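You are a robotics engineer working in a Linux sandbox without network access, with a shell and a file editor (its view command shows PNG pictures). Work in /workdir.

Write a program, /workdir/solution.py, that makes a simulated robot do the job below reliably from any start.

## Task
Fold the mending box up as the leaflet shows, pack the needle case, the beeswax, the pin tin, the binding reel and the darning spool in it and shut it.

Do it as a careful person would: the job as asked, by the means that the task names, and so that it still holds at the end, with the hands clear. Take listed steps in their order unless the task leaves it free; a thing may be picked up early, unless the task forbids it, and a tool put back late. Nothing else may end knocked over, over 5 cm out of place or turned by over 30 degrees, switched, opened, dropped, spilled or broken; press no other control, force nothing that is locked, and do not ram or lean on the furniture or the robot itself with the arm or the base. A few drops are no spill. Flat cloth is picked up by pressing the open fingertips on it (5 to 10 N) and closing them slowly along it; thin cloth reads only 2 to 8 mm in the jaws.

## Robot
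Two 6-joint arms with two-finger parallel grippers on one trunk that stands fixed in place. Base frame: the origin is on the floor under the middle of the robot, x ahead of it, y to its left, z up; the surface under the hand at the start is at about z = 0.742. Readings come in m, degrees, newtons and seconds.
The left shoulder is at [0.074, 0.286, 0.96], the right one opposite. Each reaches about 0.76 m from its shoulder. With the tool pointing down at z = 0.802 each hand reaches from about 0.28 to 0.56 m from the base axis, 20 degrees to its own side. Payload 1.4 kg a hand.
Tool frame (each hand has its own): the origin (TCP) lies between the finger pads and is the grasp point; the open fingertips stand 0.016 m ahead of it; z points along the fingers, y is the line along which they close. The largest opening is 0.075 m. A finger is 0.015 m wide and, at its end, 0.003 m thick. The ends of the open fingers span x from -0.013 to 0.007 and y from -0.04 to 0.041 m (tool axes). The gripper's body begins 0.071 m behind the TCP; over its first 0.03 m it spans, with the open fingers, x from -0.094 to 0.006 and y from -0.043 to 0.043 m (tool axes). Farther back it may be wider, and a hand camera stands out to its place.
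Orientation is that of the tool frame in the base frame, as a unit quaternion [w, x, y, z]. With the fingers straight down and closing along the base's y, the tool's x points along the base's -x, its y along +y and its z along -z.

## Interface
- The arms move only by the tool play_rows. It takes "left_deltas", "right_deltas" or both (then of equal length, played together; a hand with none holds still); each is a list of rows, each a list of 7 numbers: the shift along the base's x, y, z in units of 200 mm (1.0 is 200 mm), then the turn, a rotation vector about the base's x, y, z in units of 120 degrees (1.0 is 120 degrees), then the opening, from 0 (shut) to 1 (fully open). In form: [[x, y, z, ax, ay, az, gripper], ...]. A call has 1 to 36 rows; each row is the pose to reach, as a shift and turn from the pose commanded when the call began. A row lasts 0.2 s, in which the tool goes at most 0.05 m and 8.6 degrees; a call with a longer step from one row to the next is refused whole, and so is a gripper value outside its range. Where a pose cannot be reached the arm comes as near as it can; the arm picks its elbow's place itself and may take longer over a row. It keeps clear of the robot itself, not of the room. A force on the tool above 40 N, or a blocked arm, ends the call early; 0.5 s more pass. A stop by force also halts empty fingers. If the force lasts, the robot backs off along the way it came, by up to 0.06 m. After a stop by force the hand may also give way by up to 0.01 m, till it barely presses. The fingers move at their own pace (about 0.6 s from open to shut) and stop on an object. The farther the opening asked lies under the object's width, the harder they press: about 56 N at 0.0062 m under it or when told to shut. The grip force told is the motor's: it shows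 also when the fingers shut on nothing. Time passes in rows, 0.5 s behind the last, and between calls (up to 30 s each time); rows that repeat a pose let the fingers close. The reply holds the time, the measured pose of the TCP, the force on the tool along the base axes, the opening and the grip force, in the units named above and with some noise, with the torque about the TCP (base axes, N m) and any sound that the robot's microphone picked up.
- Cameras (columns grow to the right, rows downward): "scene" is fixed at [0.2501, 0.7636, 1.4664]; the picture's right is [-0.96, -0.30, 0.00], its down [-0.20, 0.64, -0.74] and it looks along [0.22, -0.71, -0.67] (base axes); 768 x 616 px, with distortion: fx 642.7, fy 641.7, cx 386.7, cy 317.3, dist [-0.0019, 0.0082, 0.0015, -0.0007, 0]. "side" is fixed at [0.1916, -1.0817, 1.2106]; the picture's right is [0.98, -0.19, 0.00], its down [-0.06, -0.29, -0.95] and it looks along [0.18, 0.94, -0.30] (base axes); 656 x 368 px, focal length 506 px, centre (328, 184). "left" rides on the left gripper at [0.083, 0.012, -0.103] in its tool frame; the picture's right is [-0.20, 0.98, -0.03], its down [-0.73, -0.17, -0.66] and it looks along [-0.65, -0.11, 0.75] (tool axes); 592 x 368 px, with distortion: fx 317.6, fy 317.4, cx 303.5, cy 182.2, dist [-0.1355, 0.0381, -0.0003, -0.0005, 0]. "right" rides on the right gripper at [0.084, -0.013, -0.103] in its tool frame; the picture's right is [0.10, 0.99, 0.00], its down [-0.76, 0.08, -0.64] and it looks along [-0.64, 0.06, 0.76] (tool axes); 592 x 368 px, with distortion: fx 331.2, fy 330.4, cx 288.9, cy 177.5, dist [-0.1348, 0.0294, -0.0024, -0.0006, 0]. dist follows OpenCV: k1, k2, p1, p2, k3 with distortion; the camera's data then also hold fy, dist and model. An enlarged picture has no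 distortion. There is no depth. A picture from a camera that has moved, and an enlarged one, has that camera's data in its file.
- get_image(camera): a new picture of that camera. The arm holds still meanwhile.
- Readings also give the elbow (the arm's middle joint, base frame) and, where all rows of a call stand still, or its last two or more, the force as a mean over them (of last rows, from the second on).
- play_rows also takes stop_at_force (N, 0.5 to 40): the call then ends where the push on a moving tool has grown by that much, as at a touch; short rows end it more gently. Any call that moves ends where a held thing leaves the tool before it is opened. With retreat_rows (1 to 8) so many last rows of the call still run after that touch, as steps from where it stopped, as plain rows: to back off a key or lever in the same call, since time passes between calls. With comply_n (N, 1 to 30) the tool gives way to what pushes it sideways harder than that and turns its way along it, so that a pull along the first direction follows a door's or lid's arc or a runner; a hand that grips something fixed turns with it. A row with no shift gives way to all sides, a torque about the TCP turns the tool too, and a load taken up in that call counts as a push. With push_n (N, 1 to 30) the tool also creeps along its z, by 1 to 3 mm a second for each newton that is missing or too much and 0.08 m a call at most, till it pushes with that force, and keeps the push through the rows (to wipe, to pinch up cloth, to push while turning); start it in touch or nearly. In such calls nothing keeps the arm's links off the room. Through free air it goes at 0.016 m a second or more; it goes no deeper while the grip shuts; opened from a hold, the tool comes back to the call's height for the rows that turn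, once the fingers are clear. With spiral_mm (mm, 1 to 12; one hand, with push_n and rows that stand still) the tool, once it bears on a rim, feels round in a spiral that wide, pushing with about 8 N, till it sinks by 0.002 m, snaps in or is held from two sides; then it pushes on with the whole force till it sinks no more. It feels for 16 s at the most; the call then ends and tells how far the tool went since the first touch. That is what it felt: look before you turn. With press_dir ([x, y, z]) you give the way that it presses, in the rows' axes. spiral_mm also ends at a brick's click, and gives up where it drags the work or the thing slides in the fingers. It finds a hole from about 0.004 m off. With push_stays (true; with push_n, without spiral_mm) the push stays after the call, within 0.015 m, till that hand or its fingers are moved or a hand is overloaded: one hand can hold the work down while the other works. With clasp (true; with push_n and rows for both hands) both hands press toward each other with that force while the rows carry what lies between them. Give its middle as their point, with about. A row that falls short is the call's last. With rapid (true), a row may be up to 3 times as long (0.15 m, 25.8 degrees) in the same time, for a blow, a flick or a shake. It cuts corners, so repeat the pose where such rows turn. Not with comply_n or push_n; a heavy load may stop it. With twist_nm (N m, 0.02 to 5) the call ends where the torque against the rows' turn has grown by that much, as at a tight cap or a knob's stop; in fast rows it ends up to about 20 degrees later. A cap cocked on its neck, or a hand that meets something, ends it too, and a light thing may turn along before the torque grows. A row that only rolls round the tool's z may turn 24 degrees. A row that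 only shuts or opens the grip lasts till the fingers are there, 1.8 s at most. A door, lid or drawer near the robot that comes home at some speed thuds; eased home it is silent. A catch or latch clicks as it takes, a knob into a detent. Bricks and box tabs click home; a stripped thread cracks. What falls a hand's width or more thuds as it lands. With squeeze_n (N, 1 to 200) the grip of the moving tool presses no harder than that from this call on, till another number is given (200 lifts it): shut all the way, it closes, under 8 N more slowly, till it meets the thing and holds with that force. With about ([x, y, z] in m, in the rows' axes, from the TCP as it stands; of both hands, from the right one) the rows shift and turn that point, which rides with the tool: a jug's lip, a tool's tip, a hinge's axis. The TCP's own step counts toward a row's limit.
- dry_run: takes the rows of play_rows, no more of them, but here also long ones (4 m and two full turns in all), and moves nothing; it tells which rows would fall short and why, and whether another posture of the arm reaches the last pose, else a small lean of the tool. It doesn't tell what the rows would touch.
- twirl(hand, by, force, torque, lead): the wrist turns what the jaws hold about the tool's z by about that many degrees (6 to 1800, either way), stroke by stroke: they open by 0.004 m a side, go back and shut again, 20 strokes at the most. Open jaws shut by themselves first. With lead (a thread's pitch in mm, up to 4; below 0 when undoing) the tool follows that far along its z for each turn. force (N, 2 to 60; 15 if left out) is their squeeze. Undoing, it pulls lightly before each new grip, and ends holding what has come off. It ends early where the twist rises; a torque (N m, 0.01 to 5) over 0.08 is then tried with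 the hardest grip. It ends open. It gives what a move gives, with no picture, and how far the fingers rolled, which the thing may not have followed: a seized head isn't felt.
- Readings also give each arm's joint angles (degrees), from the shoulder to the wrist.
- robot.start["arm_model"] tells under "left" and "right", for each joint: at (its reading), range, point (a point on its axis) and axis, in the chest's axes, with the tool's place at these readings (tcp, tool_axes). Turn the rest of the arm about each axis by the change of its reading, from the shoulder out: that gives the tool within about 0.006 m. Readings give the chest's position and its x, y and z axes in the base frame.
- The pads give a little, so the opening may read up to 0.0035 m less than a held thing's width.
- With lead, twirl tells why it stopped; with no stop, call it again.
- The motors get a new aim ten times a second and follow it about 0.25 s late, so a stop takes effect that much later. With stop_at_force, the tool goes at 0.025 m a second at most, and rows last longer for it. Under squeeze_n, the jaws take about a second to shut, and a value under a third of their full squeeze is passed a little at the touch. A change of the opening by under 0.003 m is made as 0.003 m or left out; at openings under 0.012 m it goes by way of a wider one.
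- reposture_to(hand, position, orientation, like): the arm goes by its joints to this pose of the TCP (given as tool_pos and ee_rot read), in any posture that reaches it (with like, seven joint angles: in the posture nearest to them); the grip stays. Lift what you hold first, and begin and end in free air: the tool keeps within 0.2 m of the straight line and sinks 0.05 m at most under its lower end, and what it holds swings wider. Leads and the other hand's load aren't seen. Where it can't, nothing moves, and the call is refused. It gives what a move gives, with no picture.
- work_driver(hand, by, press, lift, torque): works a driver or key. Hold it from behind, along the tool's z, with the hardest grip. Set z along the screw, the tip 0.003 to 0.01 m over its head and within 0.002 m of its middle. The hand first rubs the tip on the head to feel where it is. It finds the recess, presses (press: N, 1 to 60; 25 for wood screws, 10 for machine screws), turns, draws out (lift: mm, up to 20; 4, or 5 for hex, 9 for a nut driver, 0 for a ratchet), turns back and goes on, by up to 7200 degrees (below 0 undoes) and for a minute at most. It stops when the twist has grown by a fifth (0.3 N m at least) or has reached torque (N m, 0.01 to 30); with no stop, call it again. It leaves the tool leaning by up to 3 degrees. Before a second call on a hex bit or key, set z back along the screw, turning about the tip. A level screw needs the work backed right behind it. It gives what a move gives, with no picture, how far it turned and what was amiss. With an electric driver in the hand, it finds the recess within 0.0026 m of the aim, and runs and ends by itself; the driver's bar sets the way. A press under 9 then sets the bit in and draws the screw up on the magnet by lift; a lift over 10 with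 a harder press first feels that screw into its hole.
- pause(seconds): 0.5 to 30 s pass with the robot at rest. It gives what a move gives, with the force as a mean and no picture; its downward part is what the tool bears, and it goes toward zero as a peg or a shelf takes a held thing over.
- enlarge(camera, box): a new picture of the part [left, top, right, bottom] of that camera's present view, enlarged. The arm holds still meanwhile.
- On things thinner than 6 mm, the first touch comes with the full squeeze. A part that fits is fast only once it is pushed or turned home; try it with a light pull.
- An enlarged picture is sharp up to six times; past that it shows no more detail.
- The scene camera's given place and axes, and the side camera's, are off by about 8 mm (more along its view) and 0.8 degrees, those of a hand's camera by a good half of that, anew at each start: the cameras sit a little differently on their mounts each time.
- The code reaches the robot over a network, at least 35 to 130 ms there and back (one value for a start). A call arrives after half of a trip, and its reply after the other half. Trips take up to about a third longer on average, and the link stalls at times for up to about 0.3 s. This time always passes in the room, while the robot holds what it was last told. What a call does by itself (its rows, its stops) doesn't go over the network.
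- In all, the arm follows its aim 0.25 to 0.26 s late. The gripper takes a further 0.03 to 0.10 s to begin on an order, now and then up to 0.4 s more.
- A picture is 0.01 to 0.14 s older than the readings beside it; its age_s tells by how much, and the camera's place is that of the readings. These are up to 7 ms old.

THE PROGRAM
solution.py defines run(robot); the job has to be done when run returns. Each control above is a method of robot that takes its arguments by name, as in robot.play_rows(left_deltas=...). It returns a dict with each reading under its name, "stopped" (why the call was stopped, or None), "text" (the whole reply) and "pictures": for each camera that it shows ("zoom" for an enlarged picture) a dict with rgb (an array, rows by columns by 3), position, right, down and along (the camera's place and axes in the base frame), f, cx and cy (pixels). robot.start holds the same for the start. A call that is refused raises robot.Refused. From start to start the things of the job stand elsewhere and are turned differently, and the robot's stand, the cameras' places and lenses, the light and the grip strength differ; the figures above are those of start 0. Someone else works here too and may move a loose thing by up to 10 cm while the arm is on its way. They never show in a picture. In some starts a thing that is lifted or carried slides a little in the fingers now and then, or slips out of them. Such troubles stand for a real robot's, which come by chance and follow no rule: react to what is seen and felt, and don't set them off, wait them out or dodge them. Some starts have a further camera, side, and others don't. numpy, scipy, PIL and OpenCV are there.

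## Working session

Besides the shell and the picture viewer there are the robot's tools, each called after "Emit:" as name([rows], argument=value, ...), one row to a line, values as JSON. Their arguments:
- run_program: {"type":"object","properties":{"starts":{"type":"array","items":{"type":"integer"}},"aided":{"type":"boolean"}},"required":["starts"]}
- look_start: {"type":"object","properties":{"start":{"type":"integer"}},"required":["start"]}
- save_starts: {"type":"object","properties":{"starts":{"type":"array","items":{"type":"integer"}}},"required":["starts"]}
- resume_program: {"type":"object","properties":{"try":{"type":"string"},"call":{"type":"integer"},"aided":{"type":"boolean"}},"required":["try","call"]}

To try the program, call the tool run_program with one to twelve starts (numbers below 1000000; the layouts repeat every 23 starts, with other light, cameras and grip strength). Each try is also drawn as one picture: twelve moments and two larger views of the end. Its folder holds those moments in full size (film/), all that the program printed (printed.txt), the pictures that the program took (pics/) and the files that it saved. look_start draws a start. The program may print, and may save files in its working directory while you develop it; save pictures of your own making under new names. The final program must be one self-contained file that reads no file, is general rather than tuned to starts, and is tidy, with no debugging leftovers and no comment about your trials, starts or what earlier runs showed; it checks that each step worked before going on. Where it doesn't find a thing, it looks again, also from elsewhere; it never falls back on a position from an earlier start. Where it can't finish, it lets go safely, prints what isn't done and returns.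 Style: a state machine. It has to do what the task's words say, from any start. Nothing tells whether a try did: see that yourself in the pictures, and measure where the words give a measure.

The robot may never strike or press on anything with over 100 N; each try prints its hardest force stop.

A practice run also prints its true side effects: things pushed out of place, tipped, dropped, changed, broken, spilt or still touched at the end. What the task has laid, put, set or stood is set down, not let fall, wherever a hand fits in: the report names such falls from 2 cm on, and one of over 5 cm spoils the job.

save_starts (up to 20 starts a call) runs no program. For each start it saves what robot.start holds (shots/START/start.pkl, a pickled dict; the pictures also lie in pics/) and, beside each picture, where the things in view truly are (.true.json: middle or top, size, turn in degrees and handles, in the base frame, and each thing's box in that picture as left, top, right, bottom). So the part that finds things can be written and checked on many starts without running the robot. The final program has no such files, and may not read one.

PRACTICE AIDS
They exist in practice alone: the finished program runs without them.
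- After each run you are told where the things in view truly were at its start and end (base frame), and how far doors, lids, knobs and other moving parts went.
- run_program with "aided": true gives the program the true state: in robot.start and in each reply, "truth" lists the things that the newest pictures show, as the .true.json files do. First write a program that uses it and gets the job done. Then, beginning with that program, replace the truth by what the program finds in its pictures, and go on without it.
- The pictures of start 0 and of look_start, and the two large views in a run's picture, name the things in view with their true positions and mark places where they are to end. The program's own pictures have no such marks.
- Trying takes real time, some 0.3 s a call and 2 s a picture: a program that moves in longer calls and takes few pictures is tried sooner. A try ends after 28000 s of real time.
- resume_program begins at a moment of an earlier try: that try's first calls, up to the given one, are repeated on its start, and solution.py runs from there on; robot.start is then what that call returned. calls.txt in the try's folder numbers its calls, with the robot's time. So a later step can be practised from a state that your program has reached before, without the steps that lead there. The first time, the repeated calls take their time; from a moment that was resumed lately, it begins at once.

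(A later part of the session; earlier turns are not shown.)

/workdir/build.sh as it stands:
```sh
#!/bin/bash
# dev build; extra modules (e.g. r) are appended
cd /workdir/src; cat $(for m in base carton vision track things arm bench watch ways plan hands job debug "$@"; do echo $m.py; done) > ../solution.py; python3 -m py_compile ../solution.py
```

View /workdir/runs/060_start256/film.png

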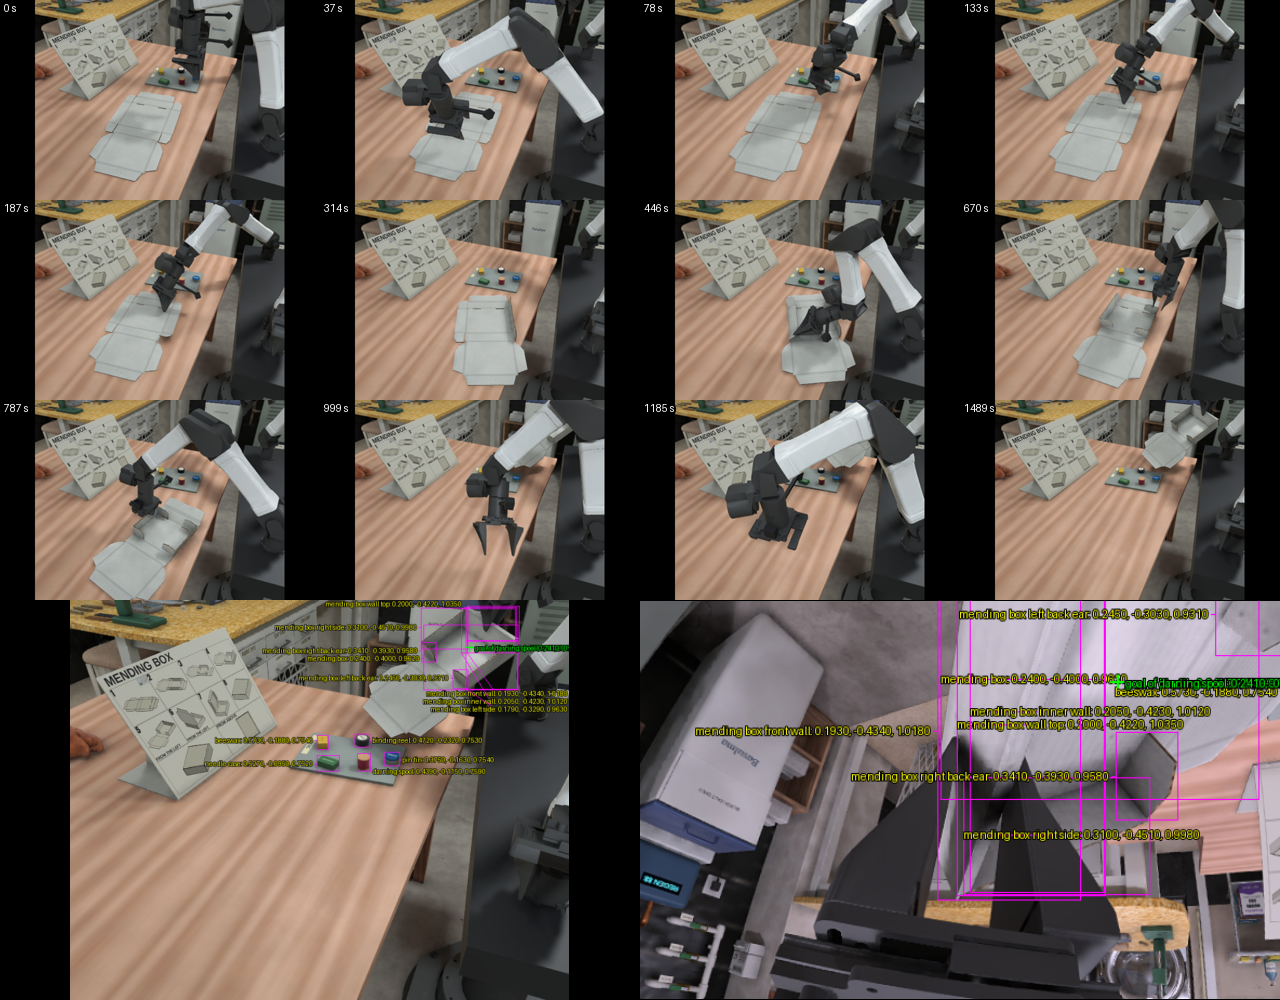

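```bash
cd /workdir && awk '$2>735 && $2<870' runs/060_start256/calls.txt | tr '\n' ';' | sed 's/ s play_rows//g'; echo; cat src/ways.py
```

```text
407 735.8;408 735.9 s enlarge;409 735.9 s enlarge;410 743.6;411 743.6 s enlarge;412 743.7 s enlarge;413 743.8 s get_image;414 745.0;415 745.8;416 746.5;417 747.3;418 748.0;419 750.5;420 752.0;421 754.5;422 757.1;423 758.4;424 760.2;425 766.2;426 766.3 s enlarge;427 766.4 s enlarge;428 772.2;429 772.2 s enlarge;430 772.3 s enlarge;431 772.4 s get_image;432 773.7;433 774.4;434 775.1;435 775.9;436 776.6;437 778.8;438 780.3;439 781.0;440 786.6 s pause;441 787.9;442 789.5;443 793.5;444 793.5 s enlarge;445 793.6 s enlarge;446 797.4;447 797.4 s enlarge;448 797.5 s enlarge;449 797.5 s get_image;450 798.8;451 799.6;452 800.3;453 801.1;454 801.8;455 804.0;456 805.7;457 806.5;458 812.0 s pause;459 813.1;460 814.8;461 817.8;462 817.8 s enlarge;463 817.9 s enlarge;464 834.1;465 834.1 s enlarge;466 834.2 s enlarge;467 834.3 s get_image;468 835.5;469 836.3;470 837.0;471 837.8;472 838.5;473 840.7;474 842.4;475 844.4;476 845.5;477 847.1;478 852.3;479 852.5 s enlarge;480 852.5 s enlarge;481 857.8;482 859.1;483 861.9;484 865.7;485 865.7 s enlarge;486 865.8 s enlarge;487 865.9 s get_image;488 867.4;489 868.1;490 868.8;491 869.6;


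# ---------------------------------------------------------------------------------------------
# Ways to work the carton. Each gives the hand's stations for one choice of grip and posture.
# ---------------------------------------------------------------------------------------------

Station = namedtuple('Station', 'phase T gap box touch push', defaults=((), np.zeros(3)))
BLADE = np.array([(x, y, 16 - back) for back in np.arange(0.3, 50) for x in (5.5, 0, -6.5 - 0.7 * back) for y in (0, 3 + back / 7)]) * MM


def choices(**values):
    return [dict(zip(values, row)) for row in itertools.product(*values.values())]


def hand_of(name):
    return 1 if name.endswith('R') else -1


def ears_of(side):
    return ['ear' + side[-1], 'rear' + side[-1]]


def blade(T, gap, fingers=(1, -1)):
    """Points on the edges of the fingers."""
    return apply(T, np.vstack([(BLADE + (0, gap / 2, 0)) * (1, finger, 1) for finger in fingers]))


def touching(T, points, box, panel):
    """The tool moved square to a panel till the first of its points meets the outer face, and that spot of the panel."""
    local = apply(inv(box.frame[panel]), points)
    local = local[within(PANELS[panel]['outline'], local)]
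    spot = local[local[:, 2].argmax()]
    return shifted(T, box.along(0, 0, -THICK / 2 - spot[2], panel)), spot / MM


def gripping(box, panel, spot, inward, skew, flip):
    """Tool pose that holds a panel by its faces, with the fingertips at this spot."""
    z = rot(UP * skew * DEG) @ vec(*inward, 0)
    return tip_at(box.frame[panel][:3, :3] @ np.column_stack([flip * np.cross(UP, z), flip * UP, z]), box.at(*spot, 0, panel))


def rocked(box, crease, angle):
    """The whole carton tipped over the front or back edge of its floor."""
    return box.placed(box.T @ turn_about(PANELS[crease]['hinge'], PANELS[crease]['axis'], -angle * DEG))


def ear_lift(box, ear, flip, follow):
    """One finger bears on the end of a flat ear and takes it up by friction."""
    end, inward = (-130, box.along(0, 1)) if ear.startswith('ear') else (124, box.along(0, -1))
    gap, x = 0.03, hand_of(ear) * (110 if end < 0 else 113)
    R = aimed(-UP + 0.14 * inward, flip * box.along(1, 0))
    pad = TIP - vec(0, gap / 2, 0) * np.sign(R[:, 1] @ inward)

    def at(state, ahead, up=0.0):
        turn = state.frame[ear][:3, :3] @ box.T[:3, :3].T
        turned = rot(rotvec(turn) * follow) @ R
        return pose(turned, state.at(x, end, -1.1, ear) + turn @ inward * ahead + UP * up - turned @ pad), gap, state

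    flat = box.bent(**{ear: 0})
    near = NAMES
    way = [Station('over', *at(flat, -0.005, 0.03)), Station('near', *at(flat, -0.005, 0.009)),
           Station('meet', *at(flat, -0.005), near), Station('meet', *at(flat, 0), near, -4 * UP),
           Station('meet', *at(flat, 0.001), near, 3.5 * inward - 4 * UP)]
    for angle in (10, 22, 36, 52, 68):
        state = box.bent(**{ear: angle})
        way.append(Station('lift', *at(state, 0.001), [ear], 3.5 * state.along(0, -np.sign(end), 0, ear)))
    away = shifted(way[-1].T, 0.02 * UP - 0.01 * inward)
    return way + [Station('leave', away, gap, box.bent(**{ear: 32})),
                  Station('leave', shifted(away, 0.02 * UP), gap, box.bent(**{ear: 32}))], 0


def straddling(box, panel, T, spot, gap, run):
    """Stations that bring the open fingers round a panel and shut them, and by how much they rub it on the way."""
    T = tip_at(T[:3, :3], box.at(*spot, 0, panel))
    normal = box.along(0, 0, 1, panel)
    inward = unit(T[:3, 2] - normal * (normal @ T[:3, 2]))
    T = shifted(T, 0.009 * (T[:3, 2] - inward))
    T = shifted(T, UP * max(0, box.T[2, 3] - 0.5 * MM - blade(T, gap)[:, 2].min()))
    rub = 0
    for finger in (1, -1):
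        local = apply(inv(box.frame[panel]), blade(T, gap, [finger]))
        rub = (THICK / 2 - local[within(PANELS[panel]['outline'], local), 2] * np.sign(finger * T[:3, 1] @ normal)).max(initial=rub)
    near = shifted(T, 2 * MM * UP - run * inward)
    return [Station('over', backed(near, 0.025), gap, box), Station('near', near, gap, box),
            Station('meet', T, gap, box, [panel]), Station('grip', T, 0.0, box, [panel])], rub


def releasing(station, run):
    return [station._replace(phase='open', gap=0.024), station._replace(phase='leave', gap=0.024, T=backed(station.T, run))]


def side_fold(box, ear, twist, skew, flip, angle, backward=0):
    """Take a raised ear by its faces, and with it swing the side wall up to this angle. Past upright the ear is bent back."""
    side, m = PANELS[ear]['parent'], hand_of(ear)
    end = -1 if ear.startswith('ear') else 1
    spot = (m * 115, end * 104 - 2)

    def held(phase, wall, bend):
        state = box.bent(**{side: wall, ear: bend})
        return Station(phase, gripping(state, ear, spot, (-m, 0), m * end * skew, flip), 0.0, state, [ear, side])

    start, rest = box[side] + twist, resting(angle) + 5
    way, rub = straddling(box, ear, held('bend', start, box[ear]).T, spot, 0.026, 0.03)
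    way += [held('bend', wall, np.interp(wall, (85, 112, 128), (box[ear], 2, -backward))) for wall in np.linspace(start, angle, 7)]
    way += [held('ease', wall, np.interp(wall, (95, 128), (box[ear] if angle <= 90 else 5, -backward)))
            for wall in np.linspace(angle, rest, 4)[1:]]
    return way + releasing(way[-1], 0.05), rub / 0.005 + abs(skew - 10) / 200 + twist / 300


def leaning(box, tilt, bearing, roll):
    return box.T[:3, :3] @ rot(tilt * DEG * level_axes(bearing * DEG)[0]) @ aimed(-UP, level_axes(roll * DEG)[0])


def bearing_on(R, gap, fingers, box, panel, edge, depth):
    """Tool pose in which the fingers bear on a wall's outer face this far in from its edge, or with their flank on that edge."""
    F, axis = box.frame[panel], PANELS[panel]['axis']
    inward, z = np.cross(axis, UP), R[:, 2] @ F[:3, :3]
    slope = rot(axis * max(0, math.atan2(-z[2], z @ inward)))
    inward, ahead, edge = F[:3, :3] @ slope @ inward, F[:3, :3] @ slope @ UP, box.at(*edge, -1.5, panel)
    P = blade(pose(R), gap, fingers)
    start = P[(P @ (R[:, 2] + ahead / 3)).argmax()]
    P = P[(start - P) @ inward < depth] - start
    return pose(R, edge + depth * inward - start - (P @ ahead).max() * ahead)


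def ear_fold(box, ear, tilt, bearing, roll, follow, angle):
    """Shut fingertips sweep a standing ear round, well past square."""
    end, R = -1 if ear.startswith('ear') else 1, leaning(box, tilt, bearing, roll)
    way, cost = [], 0
    for bend in np.linspace(min(box[ear], 20), angle, 6):
        state = box.bent(**{ear: bend})
        T = tip_at(R @ rot(-UP * hand_of(ear) * end * follow * bend * DEG), state.at(hand_of(ear) * 111, end * 113, 0, ear))
        met, spot = touching(T, blade(T, 0), state, ear)
        cost = max(cost, (apart(met, T)[0] / 0.014) ** 2, (110 - abs(spot[1])) / 20)
        way.append(Station('bend', met, 0.0, state, [ear], state.along(0, 0, 1.5, ear)))
    clear = shifted(way[0].T, way[0].box.along(0, 0, -0.012, ear))
    eased = [station._replace(phase='ease', push=np.zeros(3)) for station in way[-2:1:-1]]
    return [Station('over', shifted(clear, 0.045 * UP), 0.0, box), Station('near', clear, 0.0, box)] + way + eased + [
        eased[-1]._replace(phase='leave', T=backed(eased[-1].T, 0.055))], cost


def rocking(box, crease, side, along, skew, flip, angle):
    """Hold a side wall and tip the tray onto its front or back wall, which the table folds."""
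    m, end = hand_of(side), -1 if crease == 'front' else 1
    spot = (m * 109, end * along)

    def held(phase, tilt, bend):
        state = rocked(box.bent(**{crease: max(tilt, bend)}), crease, tilt)
        return Station(phase, shifted(gripping(state, side, spot, (-m, 0), -m * end * skew, flip), UP * MM * min(tilt, 2)),
                       0.0, state, [side])

    way = straddling(box, side, held('meet', 0, 0).T, spot, 0.026, 0.048)[0]
    way += [held('bend', tilt, box[crease]) for tilt in np.linspace(0, angle, 6)[1:]]
    way += [held('ease', tilt, resting(angle) + 5) for tilt in np.linspace(angle, 0, 6)[1:]]
    return way + releasing(way[-1], 0.06), abs(skew - 20) / 200 + (40 - along) / 100 + (crease == 'back') * (90 - angle) / 35


def carrying(box, panel, along, twist, skew, flip, route):
    """Take the carton by a wall that stands up, and slide it through the poses of the route."""
    m = hand_of(panel)
    spot, inward = ((along, -97), (0, 1)) if panel == 'front' else ((m * 111, along), (-m, 0))
    held = box.bent(**{panel: box[panel] + twist})
    T = gripping(held, panel, spot, inward, skew, flip)
    way, touch = straddling(box, panel, T, spot, 0.032, 0.042)[0], [panel]
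    if panel == 'front':
        middle, touch = box.along(0, 0.0033), ['front', 'top', 'inner', 'earL', 'earR']
        way, T = [s._replace(T=shifted(s.T, middle), touch=touch) for s in way], shifted(T, middle)
    way += [Station('carry', place @ inv(box.T) @ T, 0.0, held.placed(place), touch) for place in [box.T] + route]
    return way + releasing(way[-1], 0.05), abs(skew) / 150 + twist / 150


def towing(box, ear, tilt, flip, route):
    """Take the flat blank lightly by the edges of a raised ear, and slide it through the poses of the route."""
    def at(phase, place, height, gap):
        state = box.placed(place)
        R = aimed(-UP, flip * state.along(0, 1)) @ rot(vec(0, tilt * DEG, 0))
        spot = state.at(hand_of(ear) * 114, -95 if ear.startswith('ear') else 93, height + 7 * abs(R[2, 0]))
        return Station(phase, tip_at(R, spot), gap, state, [ear, PANELS[ear]['parent'], 'front', 'back'])

    way = [at('over', box.T, 55, 0.052), at('near', box.T, 28, 0.052), at('meet', box.T, 4, 0.052), at('nip', box.T, 4, 0.038)]
    way += [at('tow', place, 5, 0.038) for place in route]
    return way + [at('open', route[-1], 5, 0.05), at('leave', route[-1], 55, 0.05)], abs(tilt) / 100


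def dragging(box, spot, tilt, bearing, roll, route):
    """Press the shut fingertips on the floor and slide the carton through the poses of a route that does not turn it."""
    def at(phase, place, height, push=np.zeros(3)):
        state = box.placed(place)
        return Station(phase, tip_at(R, state.at(*spot, height + 6 * abs(R[2, 0]))), 0.0, state, ['floor'], push)

    R = leaning(box, tilt, bearing, roll)
    way = [at('over', box.T, 50), at('near', box.T, 10), at('meet', box.T, 0), at('meet', box.T, 0, -6 * UP)]
    way += [at('drag', place, 0, 4 * unit((place - before)[:3, 3]) - 6 * UP) for before, place in zip([box.T] + route, route)]
    return way + [at('leave', route[-1], height) for height in (2, 50)], tilt / 200


def seating(box, x, force, skew, roll):
    """Press on top of the double wall, over a tab."""
    def at(phase, height, push=0):
        return Station(phase, tip_at(R, box.at(x, -71, 45 + height - push * GIVE / MM)), 0.0, box, NAMES, -push * UP)

    R = leaning(box, skew, 90, roll)
    way = [at('over', 35), at('near', 10), at('meet', 0), at('meet', 0, force), at('meet', -1, force), at('leave', 0), at('leave', 35)]
    return way, abs(skew) / 100 + 0.3 * abs(math.cos(roll * DEG))


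def rolling(box, x, skew, flip, tilt):
    """One finger pushes the inner wall up and over, both press the double wall shut, and the first drags its tabs down into the floor."""
    def posture(curl):
        R = (box.T[:3, :3] @ rot(vec(np.interp(curl, (90, 155), (tilt, 0)) * DEG, 0, 0))
             @ rot(vec(0, skew * DEG, 0)) @ aimed(-UP, (flip, 0, 0)))
        return R, np.sign(R[:, 1] @ box.along(0, 1))

    def at(phase, front, top, inner, force):
        state, curl = box.bent(front=front, top=top, inner=inner), top + inner
        (R, finger), gap = posture(curl), np.interp(front, (30, 70), (0.012, 0.046))
        if curl > 90:
            gap = min(gap, apply(inv(box.T), state.at(x, -156.4, -1.5, 'inner'))[1] + 0.0785 + 0.004 * (curl < 170))
        push = state.along(0, 0, force, 'inner')
        push[:2] *= np.interp(curl, (90, 140), (1, 0))
        return Station(phase, bearing_on(R, gap, [finger], state, 'inner', (x, -168.4), 0.012), gap, state, touch, push)

    def raising(phase, front, force):
        """A wall that has been rolled before stays curled; then the outer finger raises it."""
        if curled < 70:
            return at(phase, front, box['top'] + 3 * force, box['inner'] + 2.5 * force, force)
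        (R, finger), state = posture(0), box.bent(front=front)
        return Station(phase, bearing_on(R, 0.06, [-finger], state, 'front', (x, -119.8), 0.009), 0.06, state, touch,
                       state.along(0, 0, 2.5 * force, 'front'))

    touch, curled = ['front', 'top', 'inner'], box['top'] + box['inner']
    first = raising('near', box['front'], 0)
    way = [first._replace(phase='over', T=shifted(first.T, box.along(0, -0.03, 0.03))),
           first._replace(T=shifted(first.T, box.along(0, -0.012)))]
    way += [raising('raise', front, 2) for front in np.linspace(box['front'], 90, 4)]
    way += [at('roll', 91, top, 13, 5) for top in (15, 30, 45, 60, 75, 90) if top + 13 > curled]
    way += [at('roll', 90, 92, inner, 6) for inner in (25, 38, 50, 62, 74)]
    last = at('press', 90, 90, 90, 0)._replace(gap=0.0, touch=touch + ['floor'])
    way += [last] + [last._replace(phase='lock', gap=0.015, push=box.along(0, -13, -force)) for force in (4, 10, 15)]
    return way + releasing(last, 0.07), abs(skew) / 120 + abs(x) / 200 + abs(tilt - 30) / 100


def edge_fold(box, panel, along, skew, flip, twist, sink, angle):
    """Take a wing or the flap by its faces and bend it to this angle, while the lid sinks by `sink` degrees."""
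    m = hand_of(panel)
    spot, inward = ((along, 279.5), (0, -1)) if panel == 'flap' else ((m * 103, 205 + along / 2), (-m, 0))

    def held(phase, bend, low):
        state = rocked(box.bent(**{panel: bend}), 'back', low)
        return Station(phase, gripping(state, panel, spot, inward, skew, flip), 0.0, state, [panel])

    way = straddling(box, panel, held('bend', box[panel] + twist, 0).T, spot, 0.034, 0.035)[0]
    way += [held('bend', *both) for both in np.linspace((box[panel] + twist, 0), (angle, sink), 6)]
    way += [held('ease', *both) for both in np.linspace((angle, sink), (resting(angle) + 5, 0), 4)[1:]]
    return way + releasing(way[-1], 0.045), abs(skew) / 250 + sink / 250 + twist / 300


def spanning(box, upper, lower, skew, flip):
    """Tool pose and opening that put one fingertip on each of two points, which lie one behind the other."""
    x, y = -flip * box.along(1, 0), flip * unit(upper - lower)
    R = rot(flip * y * skew * DEG) @ np.column_stack([x, y, np.cross(x, y)])
    return pose(R, (upper + lower) / 2 - R @ (TIP - vec(0.006, 0, 0) * np.sign(skew) * flip)), np.linalg.norm(upper - lower)


def steadying(box, depth, skew, flip):
    """Hold the tray down and back while the lid comes over: one fingertip on top of the front wall, one before it."""
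    T, gap = spanning(box, box.at(0, -71.5, 44.5), box.at(0, -78, 44.5 - depth), skew, flip)
    touch, after = ['front', 'top', 'inner', 'earL', 'earR'], box.bent(back=90, lid=58)

    def at(phase, y, z, state=box, push=(0, 0)):
        return Station(phase, shifted(T, box.along(0, y, z) * MM), gap, state, touch, box.along(0, *push))

    return [at('over', -35, 25), at('near', -14, 4), at('meet', 0, 4), at('meet', 0, 0, box, (0, -5)), at('hold', 0, 0, after, (6, -18)),
            at('leave', 0, 0, after), at('leave', -20, 12, after)], abs(skew) / 120 + abs(depth - 10) / 20


def lid_push(box, x, tilt, bearing, roll):
    """Shut fingertips bring the lid up and over, and then stand behind the back wall."""
    R = leaning(box, tilt, bearing, roll)

    def at(phase, back, lid, depth):
        state = box.bent(back=back, lid=lid)
        T = bearing_on(R, 0, (1, -1), state, 'lid', (x, 263.2), depth * MM)
        return Station(phase, T, 0.0, state, ['lid', 'flap'], state.along(0, 0, 220 / (143 - depth), 'lid'))

    first = at('near', box['back'], box['lid'], 20)._replace(push=np.zeros(3))
    clear = shifted(first.T, box.along(0, 0.018))
    way = [first._replace(phase='over', T=shifted(clear, box.along(0, 0.025, 0.03))), first._replace(T=clear)]
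    way += [at('raise', *stage, 20) for stage in ((48, 8), (60, 15), (72, 20), (80, 28)) if sum(stage) > box['back'] + box['lid']]
    way += [at('lower', *stage) for stage in ((85, 32, 55), (90, 34, 85), (90, 42, 88), (90, 50, 90), (90, 58, 90))]
    state = box.bent(back=90, lid=62)
    T = shifted(bearing_on(R, 0, (1, -1), state, 'back', (x, 119.7), 0.01), box.along(0, -0.002))
    behind, touch = shifted(T, box.along(0, 0.015)), ['lid', 'back', 'rearL', 'rearR']
    way += [Station('round', P, 0.0, state, touch)
            for P in (shifted(way[-1].T, box.along(0, 0.012, 0.012)), shifted(behind, 0.035 * UP), behind)]
    state = state.bent(lid=90, flap=90)
    return way + [Station('brace', T, 0.0, state, touch, box.along(0, -1)), Station('leave', behind, 0.0, state, touch),
                  Station('leave', backed(behind, 0.05), 0.0, state)], abs(x) / 150 + abs(bearing - 180) / 300


def tucking(box, x, skew, flip):
    """One fingertip holds the lid down, the other bends the flap in and leads it behind the front wall."""
    def at(phase, lid, flap, upper, lower, force):
        state = box.bent(back=90, lid=lid, flap=flap)
        T, gap = spanning(box, state.at(x, 119.7 + upper, -1.5, 'lid'), state.at(x, 119.7 + lower[0], lower[1], 'lid'), skew, flip)
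        return Station(phase, T, gap, state, ['lid', 'flap', 'top', 'inner', 'front', 'earL', 'earR'], state.along(0, *force, 'lid'))

    def bending(phase, lid, flap, clear=0):
        lower = 143.5 + (24 * math.cos(flap * DEG) + 1.5) / math.sin(flap * DEG) + clear
        return at(phase, lid, flap, min(lower - 36, 131), (lower, 24), (-max(0, flap - box['flap']) ** 0.5 / 2, 1.3))

    first = bending('hold', 62, box['flap'], 4)
    above = first._replace(box=first.box.bent(lid=58), push=np.zeros(3))
    way = [above._replace(phase='over', T=shifted(first.T, 0.055 * UP)),
           above._replace(phase='near', T=shifted(first.T, 0.028 * UP)), first]
    way += [bending('tuck', *stage) for stage in ((63, 70), (65, 90), (68, 103), (72, 111), (78.5, 111)) if stage[1] > box['flap']]
    way += [at('free', 79, 97, 100, lower, (0, 2)) for lower in ((145, 17), (152, 8), (152, -4))]
    way += [at('shut', 90, 90, 100, (151, -4), (0, 4)), at('press', 90, 90, 100, (151, -4), (0, 12))]
    eased = way[-1]._replace(phase='ease', push=np.zeros(3))
    return way + [eased, eased._replace(phase='leave', T=shifted(eased.T, 0.05 * UP))], abs(x) / 150 + abs(skew) / 150


def round_item(box, item, yaw, tilt, gap):
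    """Stations that come down to an item from above the walls."""
    R = item.T[:3, :3] @ aimed(-UP, level_axes(yaw * DEG)[0]) @ rot(vec(0, tilt * DEG, 0))
    T = tip_at(R, item.T[:3, 3] + UP * item.size[2] / 2 + 2 * MM * R[:, 0])
    T = backed(T, (blade(T, 0)[:, 2].min() - item.T[2, 3] - 4.5 * MM) / R[2, 2])
    return [Station('over', shifted(T, UP * (box.T[2, 3] + 0.064 - item.T[2, 3])), gap, box),
            Station('near', shifted(T, UP * item.size[2]), gap, box), Station('meet', T, gap, box, ['floor'])]


def crowding(balls, others):
    """A cost that grows from 0 to 1 as the room between the balls and the other items shrinks from 10 mm to 1 mm."""
    return max([(0.01 - ball_gap(balls, other.balls)) / 0.009 for other in others] + [0])


def finger_balls(station):
    P = blade(station.T, station.gap)[::5]
    return np.c_[P, 0 * P[:, 0]]


def picking(box, item, yaw, tilt, play, others):
    way = round_item(box, item, yaw, tilt, item.size[int(yaw % 180 == 0)] + play * MM)
    cost = (18 - play) / 30 + abs(tilt) / 300 + 0.15 * (yaw % 180 != 0 and not item.round)
    return way + [way[0]._replace(phase='lift', gap=0.0)], cost + crowding(finger_balls(way[-1]), others) / 2


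def stowed(box, item):
    """Whether an item stands on the carton's floor, out of the way of the wings and the flap."""
    return (np.abs(apply(inv(box.T), item.balls[:, :3])[:, :2] - (0, 4 * MM)) < (0.08, 0.064)).all()


def stowing(box, item, yaw, tilt, slot, turn, others):
    item = item.placed(box.T @ pose(rot(UP * turn * DEG), vec(*slot, 1.5) * MM))
    way = round_item(box, item, yaw, tilt, item.size[int(yaw % 180 == 0)] + 8 * MM)
    cost = abs(tilt) / 300 + 0.1 * (turn % 180 != 0 and not item.round)
    return way + [way[0]._replace(phase='leave')], cost + crowding(np.vstack([item.balls, finger_balls(way[-1])]), others)


def resting(angle):
    """The angle that a crease springs back to after it was bent this far."""
    return np.interp(angle, (15, 47, 87, 108, 137, 170), (0, 19, 43, 55, 76, 111))
```

```bash
cd /workdir && awk '$2>865 && $2<1010' runs/060_start256/calls.txt | tr '\n' ';' | sed 's/ s play_rows//g'; echo; grep -h "held thing" runs/05[679]_*/log.txt | cut -c1-220 | head -20; grep -c "held thing" runs/05[679]_*/log.txt | tr '\n' ' '
```

```text
484 865.7;485 865.7 s enlarge;486 865.8 s enlarge;487 865.9 s get_image;488 867.4;489 868.1;490 868.8;491 869.6;492 870.3;493 871.5;494 872.2;495 873.6;496 874.7;497 875.7;498 877.0;499 878.0;500 878.9;501 879.9;502 880.6;503 881.6;504 882.5;505 883.5;506 884.9;507 886.0;508 886.9;509 888.0;510 888.7;511 889.7;512 891.1;513 892.3;514 893.5;515 894.9;516 895.6;517 897.0;518 900.9;519 901.9 s pause;520 902.6;521 903.4;522 905.0;523 910.0;524 911.0 s pause;525 911.8;526 911.9 s enlarge;527 912.0 s enlarge;528 918.6 s enlarge;529 918.7 s enlarge;530 922.4 s enlarge;531 922.5 s enlarge;532 933.5;533 933.6 s get_image;534 942.2 s enlarge;535 942.2 s enlarge;536 948.0 s enlarge;537 948.1 s enlarge;538 958.5;539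 958.6 s get_image;540 968.5 s enlarge;541 968.6 s enlarge;542 998.6 s enlarge;543 998.7 s enlarge;
[556 980s]   REPLY ['stopped in row 2 (right hand): the held thing left the tool; the commanded pose is now the measured one']
[557 982s]   REPLY ['stopped in row 2 (right hand): the held thing left the tool; the commanded pose is now the measured one']
[219 365s]   REPLY ['stopped in row 2 (right hand): the held thing left the tool; the commanded pose is now the measured one']
[801 1383s]   REPLY ['stopped in row 2 (right hand): the held thing left the tool; the commanded pose is now the measured one']
[533 911s]   REPLY ['stopped in row 2 (right hand): the held thing left the tool; the commanded pose is now the measured one']
[213 343s]   REPLY ['stopped in row 2 (right hand): the held thing left the tool; the commanded pose is now the measured one']
[625 1094s]   REPLY ['stopped in row 1 (left hand): the held thing left the tool; the commanded pose is now the measured one']
[235 456s]   REPLY ['stopped in row 2 (left hand): the held thing left the tool; the commanded pose is now the measured one']
[560 906s]   REPLY ['stopped in row 1 (right hand): the held thing left the tool; the commanded pose is now the measured one']
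[582 980s]   REPLY ['stopped in row 1 (right hand): the held thing left the tool; the commanded pose is now the measured one']
[970 1638s]   REPLY ['stopped in row 8 (left hand): the held thing left the tool; the commanded pose is now the measured one']
[970 1638s] STUCK pack the items the move was cut short: stopped in row 8 (left hand): the held thing left the tool; the commanded pose is now the measured one
[536 889s]   REPLY ['stopped in row 1 (left hand): the held thing left the tool; the commanded pose is now the measured one']
[537 891s]   REPLY ['stopped in row 2 (left hand): the held thing left the tool; the commanded pose is now the measured one']
[114 194s]   REPLY ['stopped in row 2 (left hand): the held thing left the tool; the commanded pose is now the measured one']
[566 926s]   REPLY ['stopped in row 1 (left hand): the held thing left the tool; the commanded pose is now the measured one']
[235 417s]   REPLY ['stopped in row 2 (right hand): the held thing left the tool; the commanded pose is now the measured one']
[732 1270s]   REPLY ['stopped in row 2 (right hand): the held thing left the tool; the commanded pose is now the measured one']
[561 916s]   REPLY ['stopped in row 1 (right hand): the held thing left the tool; the commanded pose is now the measured one']
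[562 917s]   REPLY ['stopped in row 2 (right hand): the held thing left the tool; the commanded pose is now the measured one']
runs/056_start216/log.txt:0 runs/056_start217/log.txt:2 runs/056_start218/log.txt:1 runs/056_start219/log.txt:1 runs/056_start220/log.txt:1 runs/056_start221/log.txt:0 runs/056_start222/log.txt:0 runs/056_start223/log.txt:0 runs/056_start224/log.txt:0 runs/056_start225/log.txt:0 runs/056_start226/log.txt:1 runs/056_start227/log.txt:1 runs/057_start228/log.txt:0 runs/057_start229/log.txt:0 runs/057_start232/log.txt:1 runs/057_start233/log.txt:1 runs/057_start234/log.txt:0 runs/057_start235/log.txt:1 runs/057_start236/log.txt:0 runs/057_start237/log.txt:0 runs/057_start239/log.txt:0 runs/057_start246/log.txt:2 runs/057_start247/log.txt:0 runs/057_start250/log.txt:0 runs/059_start231/log.txt:2 runs/059_start232/log.txt:1 runs/059_start236/log.txt:1 runs/059_start238/log.txt:2 runs/059_start240/log.txt:0 runs/059_start241/log.txt:2 runs/059_start242/log.txt:0 runs/059_start243/log.txt:0 runs/059_start244/log.txt:2 runs/059_start246/log.txt:1 runs/059_start251/log.txt:1 runs/059_start252/log.txt:0 
```

View /workdir/runs/060_start257/film.png

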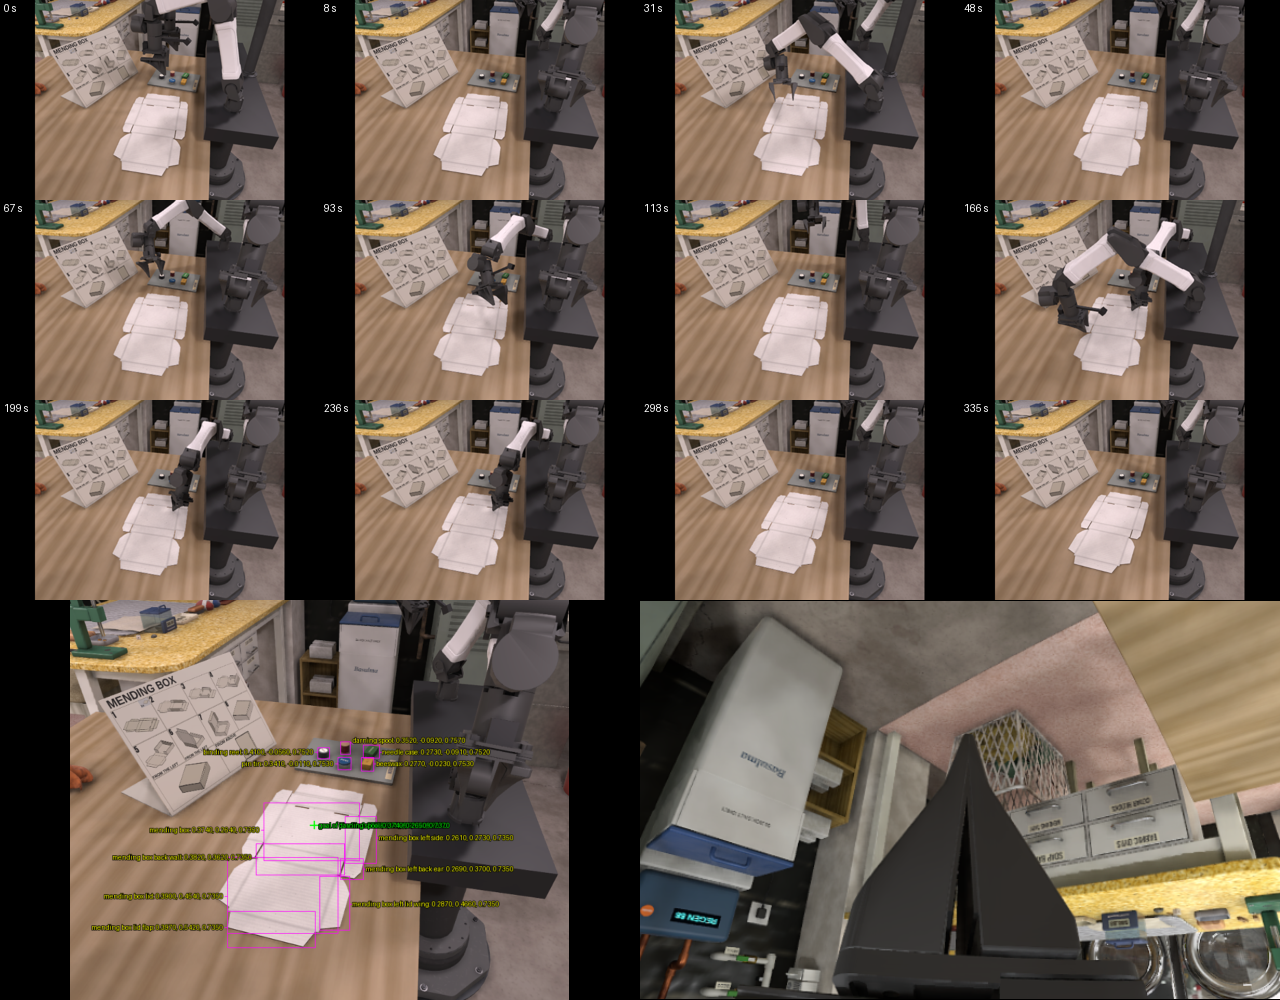

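```bash
cd /workdir && ./build.sh && cat src/plan.py
```

```text
class Repertoire:
    """All the ways of one step, as arrays, with what each leaves between the hand and the carton."""

    def __init__(self, box, step):
        made = [(option, *step.script(box, **option)) for option in step.options]
        made = [m for m in made if m[2] < 1]
        self.box, self.step, self.options, self.cost = box, step, [m[0] for m in made], np.array([m[2] for m in made])
        self.ways = [m[1] for m in made]
        self.T, self.gap, self.push = (np.array([[getattr(s, field) for s in way] for way in self.ways]) for field in ('T', 'gap', 'push'))
        self.known = {}

    def hand_ease(self, arm, k):
        """1 or more where the hand has ample room beside the carton and over the table; 0 where it has none."""
        if (arm, k) not in self.known:
            B = arm.hand_balls(self.T[k], self.gap[k])
            gaps = panel_gaps(np.array([s.box.stack for s in self.ways[k]]), B)
            gaps[:, :FINGERS] += np.array([[name in s.touch for name in NAMES] for s in self.ways[k]])[:, None]
            gaps = np.minimum(gaps.min(2), B[..., 2] - B[..., 3] - self.box.T[2, 3] + (np.arange(B.shape[1]) < PADS) * 0.008)
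            self.known[arm, k] = min(gaps[:, :PADS].min() / 0.003, gaps[:, PADS:].min() / 0.012)
        return self.known[arm, k]

    def raised(self, k):
        """Where the carton's edges swing up high in one of the ways."""
        if k not in self.known:
            P = np.array([s.box.outline()[::5] for s in self.ways[k]])
            self.known[k] = P[P[..., 2] > np.maximum(P[0, :, 2] + 0.01, self.box.T[2, 3] + 0.05)]
        return self.known[k]


PLACES = np.moveaxis(np.mgrid[0.22:0.55:0.02, 0:0.45:0.02, -217.5:76:7.5], 0, -1)
Plan = namedtuple('Plan', 'merit arm step option pin swept')


class Planner(Watcher):
    """Chooses an arm and a way for a step, and a place where the other hand can hold the carton down meanwhile."""

    setbacks = 0

    def offers(self, stock, M, arm, least):
        """The ways that an arm can take with the carton moved by M, the likeliest first. Setbacks shuffle them, so that tries differ."""
        reached = arm.reach(M @ stock.T)
        leaned = reached + arm.lean(reached, stock.push @ M[:3, :3].T)
        eases = np.minimum(np.minimum(arm.spare(reached), arm.spare(leaned)).min(1) / (10 * DEG), 1)
        if stock.step.script is not picking:  # Without a look from the hand, a stretched arm is not exact enough.
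            eases = np.minimum(eases, np.maximum(4 * arm.amends(reached)[1].min(1) - 3, 0.28))
        eases -= (eases - 0.25) * min(0.2 * self.setbacks, 0.7) * np.random.default_rng((self.setbacks, len(arm.side))).random(len(eases))
        smooth = np.abs(np.diff(reached, axis=1)).max((1, 2)) < 70 * DEG
        for k in sorted(np.where((eases > 0.25) & smooth)[0], key=lambda k: stock.cost[k] - eases[k]):
            bound, ease, Q, sent = eases[k] - stock.cost[k], eases[k], reached[k], leaned[k]
            if bound < least:
                return
            ease = min(ease, stock.hand_ease(arm, k), 1)
            if ease > max(0.25, least + stock.cost[k]):
                B = np.array([arm.balls(q, stock.gap[k]) for q in (Q, sent)])
                links, P = B[0, :, :LINKS], apply(M, stock.raised(k))
                low = min(panel_gaps(M @ np.array([s.box.stack for s in stock.ways[k]]), links).min(),
                          (links[..., 2] - links[..., 3]).min() - self.table)
                swing = np.minimum(P[:, 0] - 0.14, lookup(self.ground.tall, P)).min(initial=1)
                ease = min(ease, min(self.room(arm, B[0]).min() - 0.01, self.own_room(arm, B[1]).min() - 0.01, low, swing) / 0.02)
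                if ease > max(0.25, least + stock.cost[k]):
                    yield bound, ease, k, np.concatenate(B)

    def pins(self, arm, box, force, spots):
        """Postures in which shut fingertips can press the carton down, the room they have, and their balls."""
        rows = np.array(list(itertools.product(range(len(spots)), (0, 20, 35, 50), (-35, 0, 35), (-100, -50, 0, 50, 100))))
        P = apply(box.T, np.c_[spots, np.full(len(spots), 1.5)] * MM)[rows[:, 0]]
        yaw = np.arctan2(*(P - arm.base)[:, 1::-1].T)
        T = arm.chain(np.c_[-arm.mirror * yaw, 0 * yaw, 0 * yaw, (rows[:, 1:] * (-1, 1, 1) + (180, 90, 0)) * DEG])[0]
        T[:, :3, 3] = P - T[:, :3, :3] @ TIP - UP * ((blade(np.eye(4), 0) - TIP) @ T[:, 2, :3].T).min(0)[:, None]
        Q, above = arm.reach(T), arm.reach(pose(p=0.04 * UP) @ T)
        sent = Q + arm.lean(Q, -force * UP)
        ease = np.min([arm.spare(q) / (10 * DEG) for q in (Q, sent, above)] + [2.4 - 1.7 * np.abs((sent - Q) / MOST_LEAN).max(1)], 0)
        T, Q, sent, ease = (a[ease > 0.25] for a in (T, Q, sent, ease))
        B = np.stack([arm.balls(Q, 0.0), arm.balls(sent, 0.0)], 1)
        if len(B):
            gaps = panel_gaps(box.stack, B[:, 0])
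            gaps[:, LINKS:LINKS + PADS, 0] = 1
            room = np.minimum(self.room(arm, B[:, 0]), self.own_room(arm, B[:, 1]))
            inside = lookup(self.ground.edge, T[:, :3, 3])
            ease = np.min([ease, (np.minimum(room, inside - 0.01) - 0.01) / 0.02, gaps.min((1, 2)) / 0.016 - 0.15,
                           1.3 * -T[:, 2, 2] - 0.2], 0)
        best = np.argsort(-ease)[:(ease > 0.25).sum()]
        return T[best], ease[best], B[best]

    def plan(self, stock, M=np.eye(4), least=-1.0, enough=9.0, arms=None, avoid=None):
        """The best plan, or None. Its merit is over `least`; the search ends at one that has `enough`."""
        best = None
        for arm in (arms or self.arms) if stock.ways else ():
            pins = None
            for bound, ease, k, B in itertools.islice(self.offers(stock, M, arm, least), 8 if stock.step.pin else None):
                if best and best.merit >= min(bound, enough):
                    break
                pin, swept = None, bulk(B[::2]).reshape(-1, 4)
                if avoid is not None:
                    ease = min(ease, (ball_gap(swept, avoid) - 0.008) / 0.025)
                if stock.step.pin:
                    pins = T, pin_ease, P = pins or self.pins(self.other(arm), stock.box.placed(M @ stock.box.T), *stock.step.pin)
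                    between = ball_gap(bulk(P).reshape(len(P), -1, 4), swept) if len(T) else -np.ones(1)
                    if between.max() < -0.06:
                        break
                    likely = np.argsort(-np.minimum(pin_ease, between / 0.03))[:4]
                    both = np.minimum(pin_ease[likely], (ball_gap(P[likely], B.reshape(-1, 4)).min(1) - 0.012) / 0.025)
                    ease, pin = min(ease, both.max()), T[likely[both.argmax()]]
                if ease > 0.25 and ease - stock.cost[k] > least:
                    least = ease - stock.cost[k]
                    best = Plan(least, arm, stock.step, stock.options[k], pin, swept)
        return best

    def duet(self, lead, seconds, *terms):
        """Plans for one arm to take the lead, and the other one the rest while it keeps clear of the first; or None."""
        firsts = filter(None, (self.plan(lead, *terms, arms=[arm]) for arm in self.arms))
        return best_team([first] + [self.plan(stock, *terms, arms=[self.other(first.arm)], avoid=first.swept) for stock in seconds]
                         for first in firsts)

    def elbow_room(self, places):
        """For each place, how far the carton would be from what stands about, and its tray from the table's edge."""
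        def spread(local):
            x, y = level_axes(places[..., 2] * DEG)
            return places[..., None, :] * (1, 1, 0) + local[:, :1] * x[..., None, :] + local[:, 1:2] * y[..., None, :]

        local = apply(inv(self.box.T), self.box.outline()[::5])
        P, loose = spread(local), [np.linalg.norm(CELLS - item.T[:2, 3], axis=2) - 0.03 for item in self.loose_items()]
        tiers = np.minimum.accumulate([self.ground.tall - 0.01, np.min([self.ground.tall] + loose, 0), self.ground.board])
        about = np.select([local[:, 2] > 0.055, local[:, 2] > 0.02], [lookup(tier, P) for tier in tiers[:2]], lookup(tiers[2], P))
        room = np.minimum(about, P[..., 0] - np.where(local[:, 2] > 0.03, 0.14, 0.08)).min(-1)
        return np.minimum(room, lookup(self.ground.edge, spread(np.array(mirrored((0.07, -0.1), (0.07, 0.1))))).min(-1) + 0.02)

    def better_place(self, team_at, turning):
        """A route for the carton to a place where the work is easy; after setbacks tighter places count too.

        `team_at(M, least, enough)` gives the plans for the carton moved by M.
        """
        here = vec(*self.box.T[:2, 3], wrap(heading(self.box.T) + 1.2) / DEG - 1.2 / DEG)
        node = start = np.unravel_index(np.linalg.norm((PLACES - here) / (0.02, 0.02, 7.5), axis=3).argmin(), PLACES.shape[:3])
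        places = PLACES + (here - PLACES[start]) * (0, 0, 1)
        room = np.where(turning | (np.arange(places.shape[2]) == start[2]), self.elbow_room(places), -1)
        toll = np.maximum(0.025 - room, 0) ** 2 * 8000
        effort, hop = np.full(room.shape, 1e6), np.linalg.norm(np.mgrid[-1:2, -1:2, -1:2], axis=0)
        effort[start] = 0
        for _ in range(70):
            effort = np.minimum(effort, ndimage.grey_erosion(effort, structure=-hop, mode='nearest') + toll)
        stride, needed = 1 + (turning and not self.setbacks), max(0.018 - 0.007 * self.setbacks, 0)
        best, likely = -0.8, np.argwhere((room > needed) & (np.indices(room.shape)[:2] % stride == 0).all(0))
        for k in sorted(map(tuple, likely), key=lambda k: effort[k]):
            least, merit = max(best + 0.015 * effort[k] + 0.05, -0.1), 0.7
            for turn in (0, -4, 4):
                team = least < merit and team_at(self.place(places[k] + (0, 0, turn)) @ inv(self.box.T), least, merit)
                merit = min(merit, worth(team))
            if merit > least:
                best, node = merit - 0.015 * effort[k], k
        log('place', places[node], best, effort[node], room[node])  #D
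        route = []
        while node != start:
            route.append(places[node])
            around = [tuple(np.clip(np.add(node, d), 0, np.subtract(room.shape, 1))) for d in itertools.product((-1, 0, 1), repeat=3)]
            node = min((k for k in around if k != node), key=lambda k: effort[k] + math.dist(k, node))
        route = np.array([here] + route[::-1])
        route[1:-1] = (route[:-2] + route[1:-1] + route[2:]) / 3
        return [self.place(p) for p in route[:0:-2][::-1]]

    def place(self, where):
        return pose(rot(UP * where[2] * DEG), (*where[:2], self.table + THICK / 2))


def worth(team):
    return min(plan.merit for plan in team) if team and all(team) else -9


def best_team(teams):
    return max((team for team in teams if worth(team) > -9), key=worth, default=None)


def bulk(B):
    """The few balls that make up most of an arm."""
    return B[..., np.r_[5:LINKS, LINKS + PADS:B.shape[-2]:4, LINKS, -7, -6], :]
```

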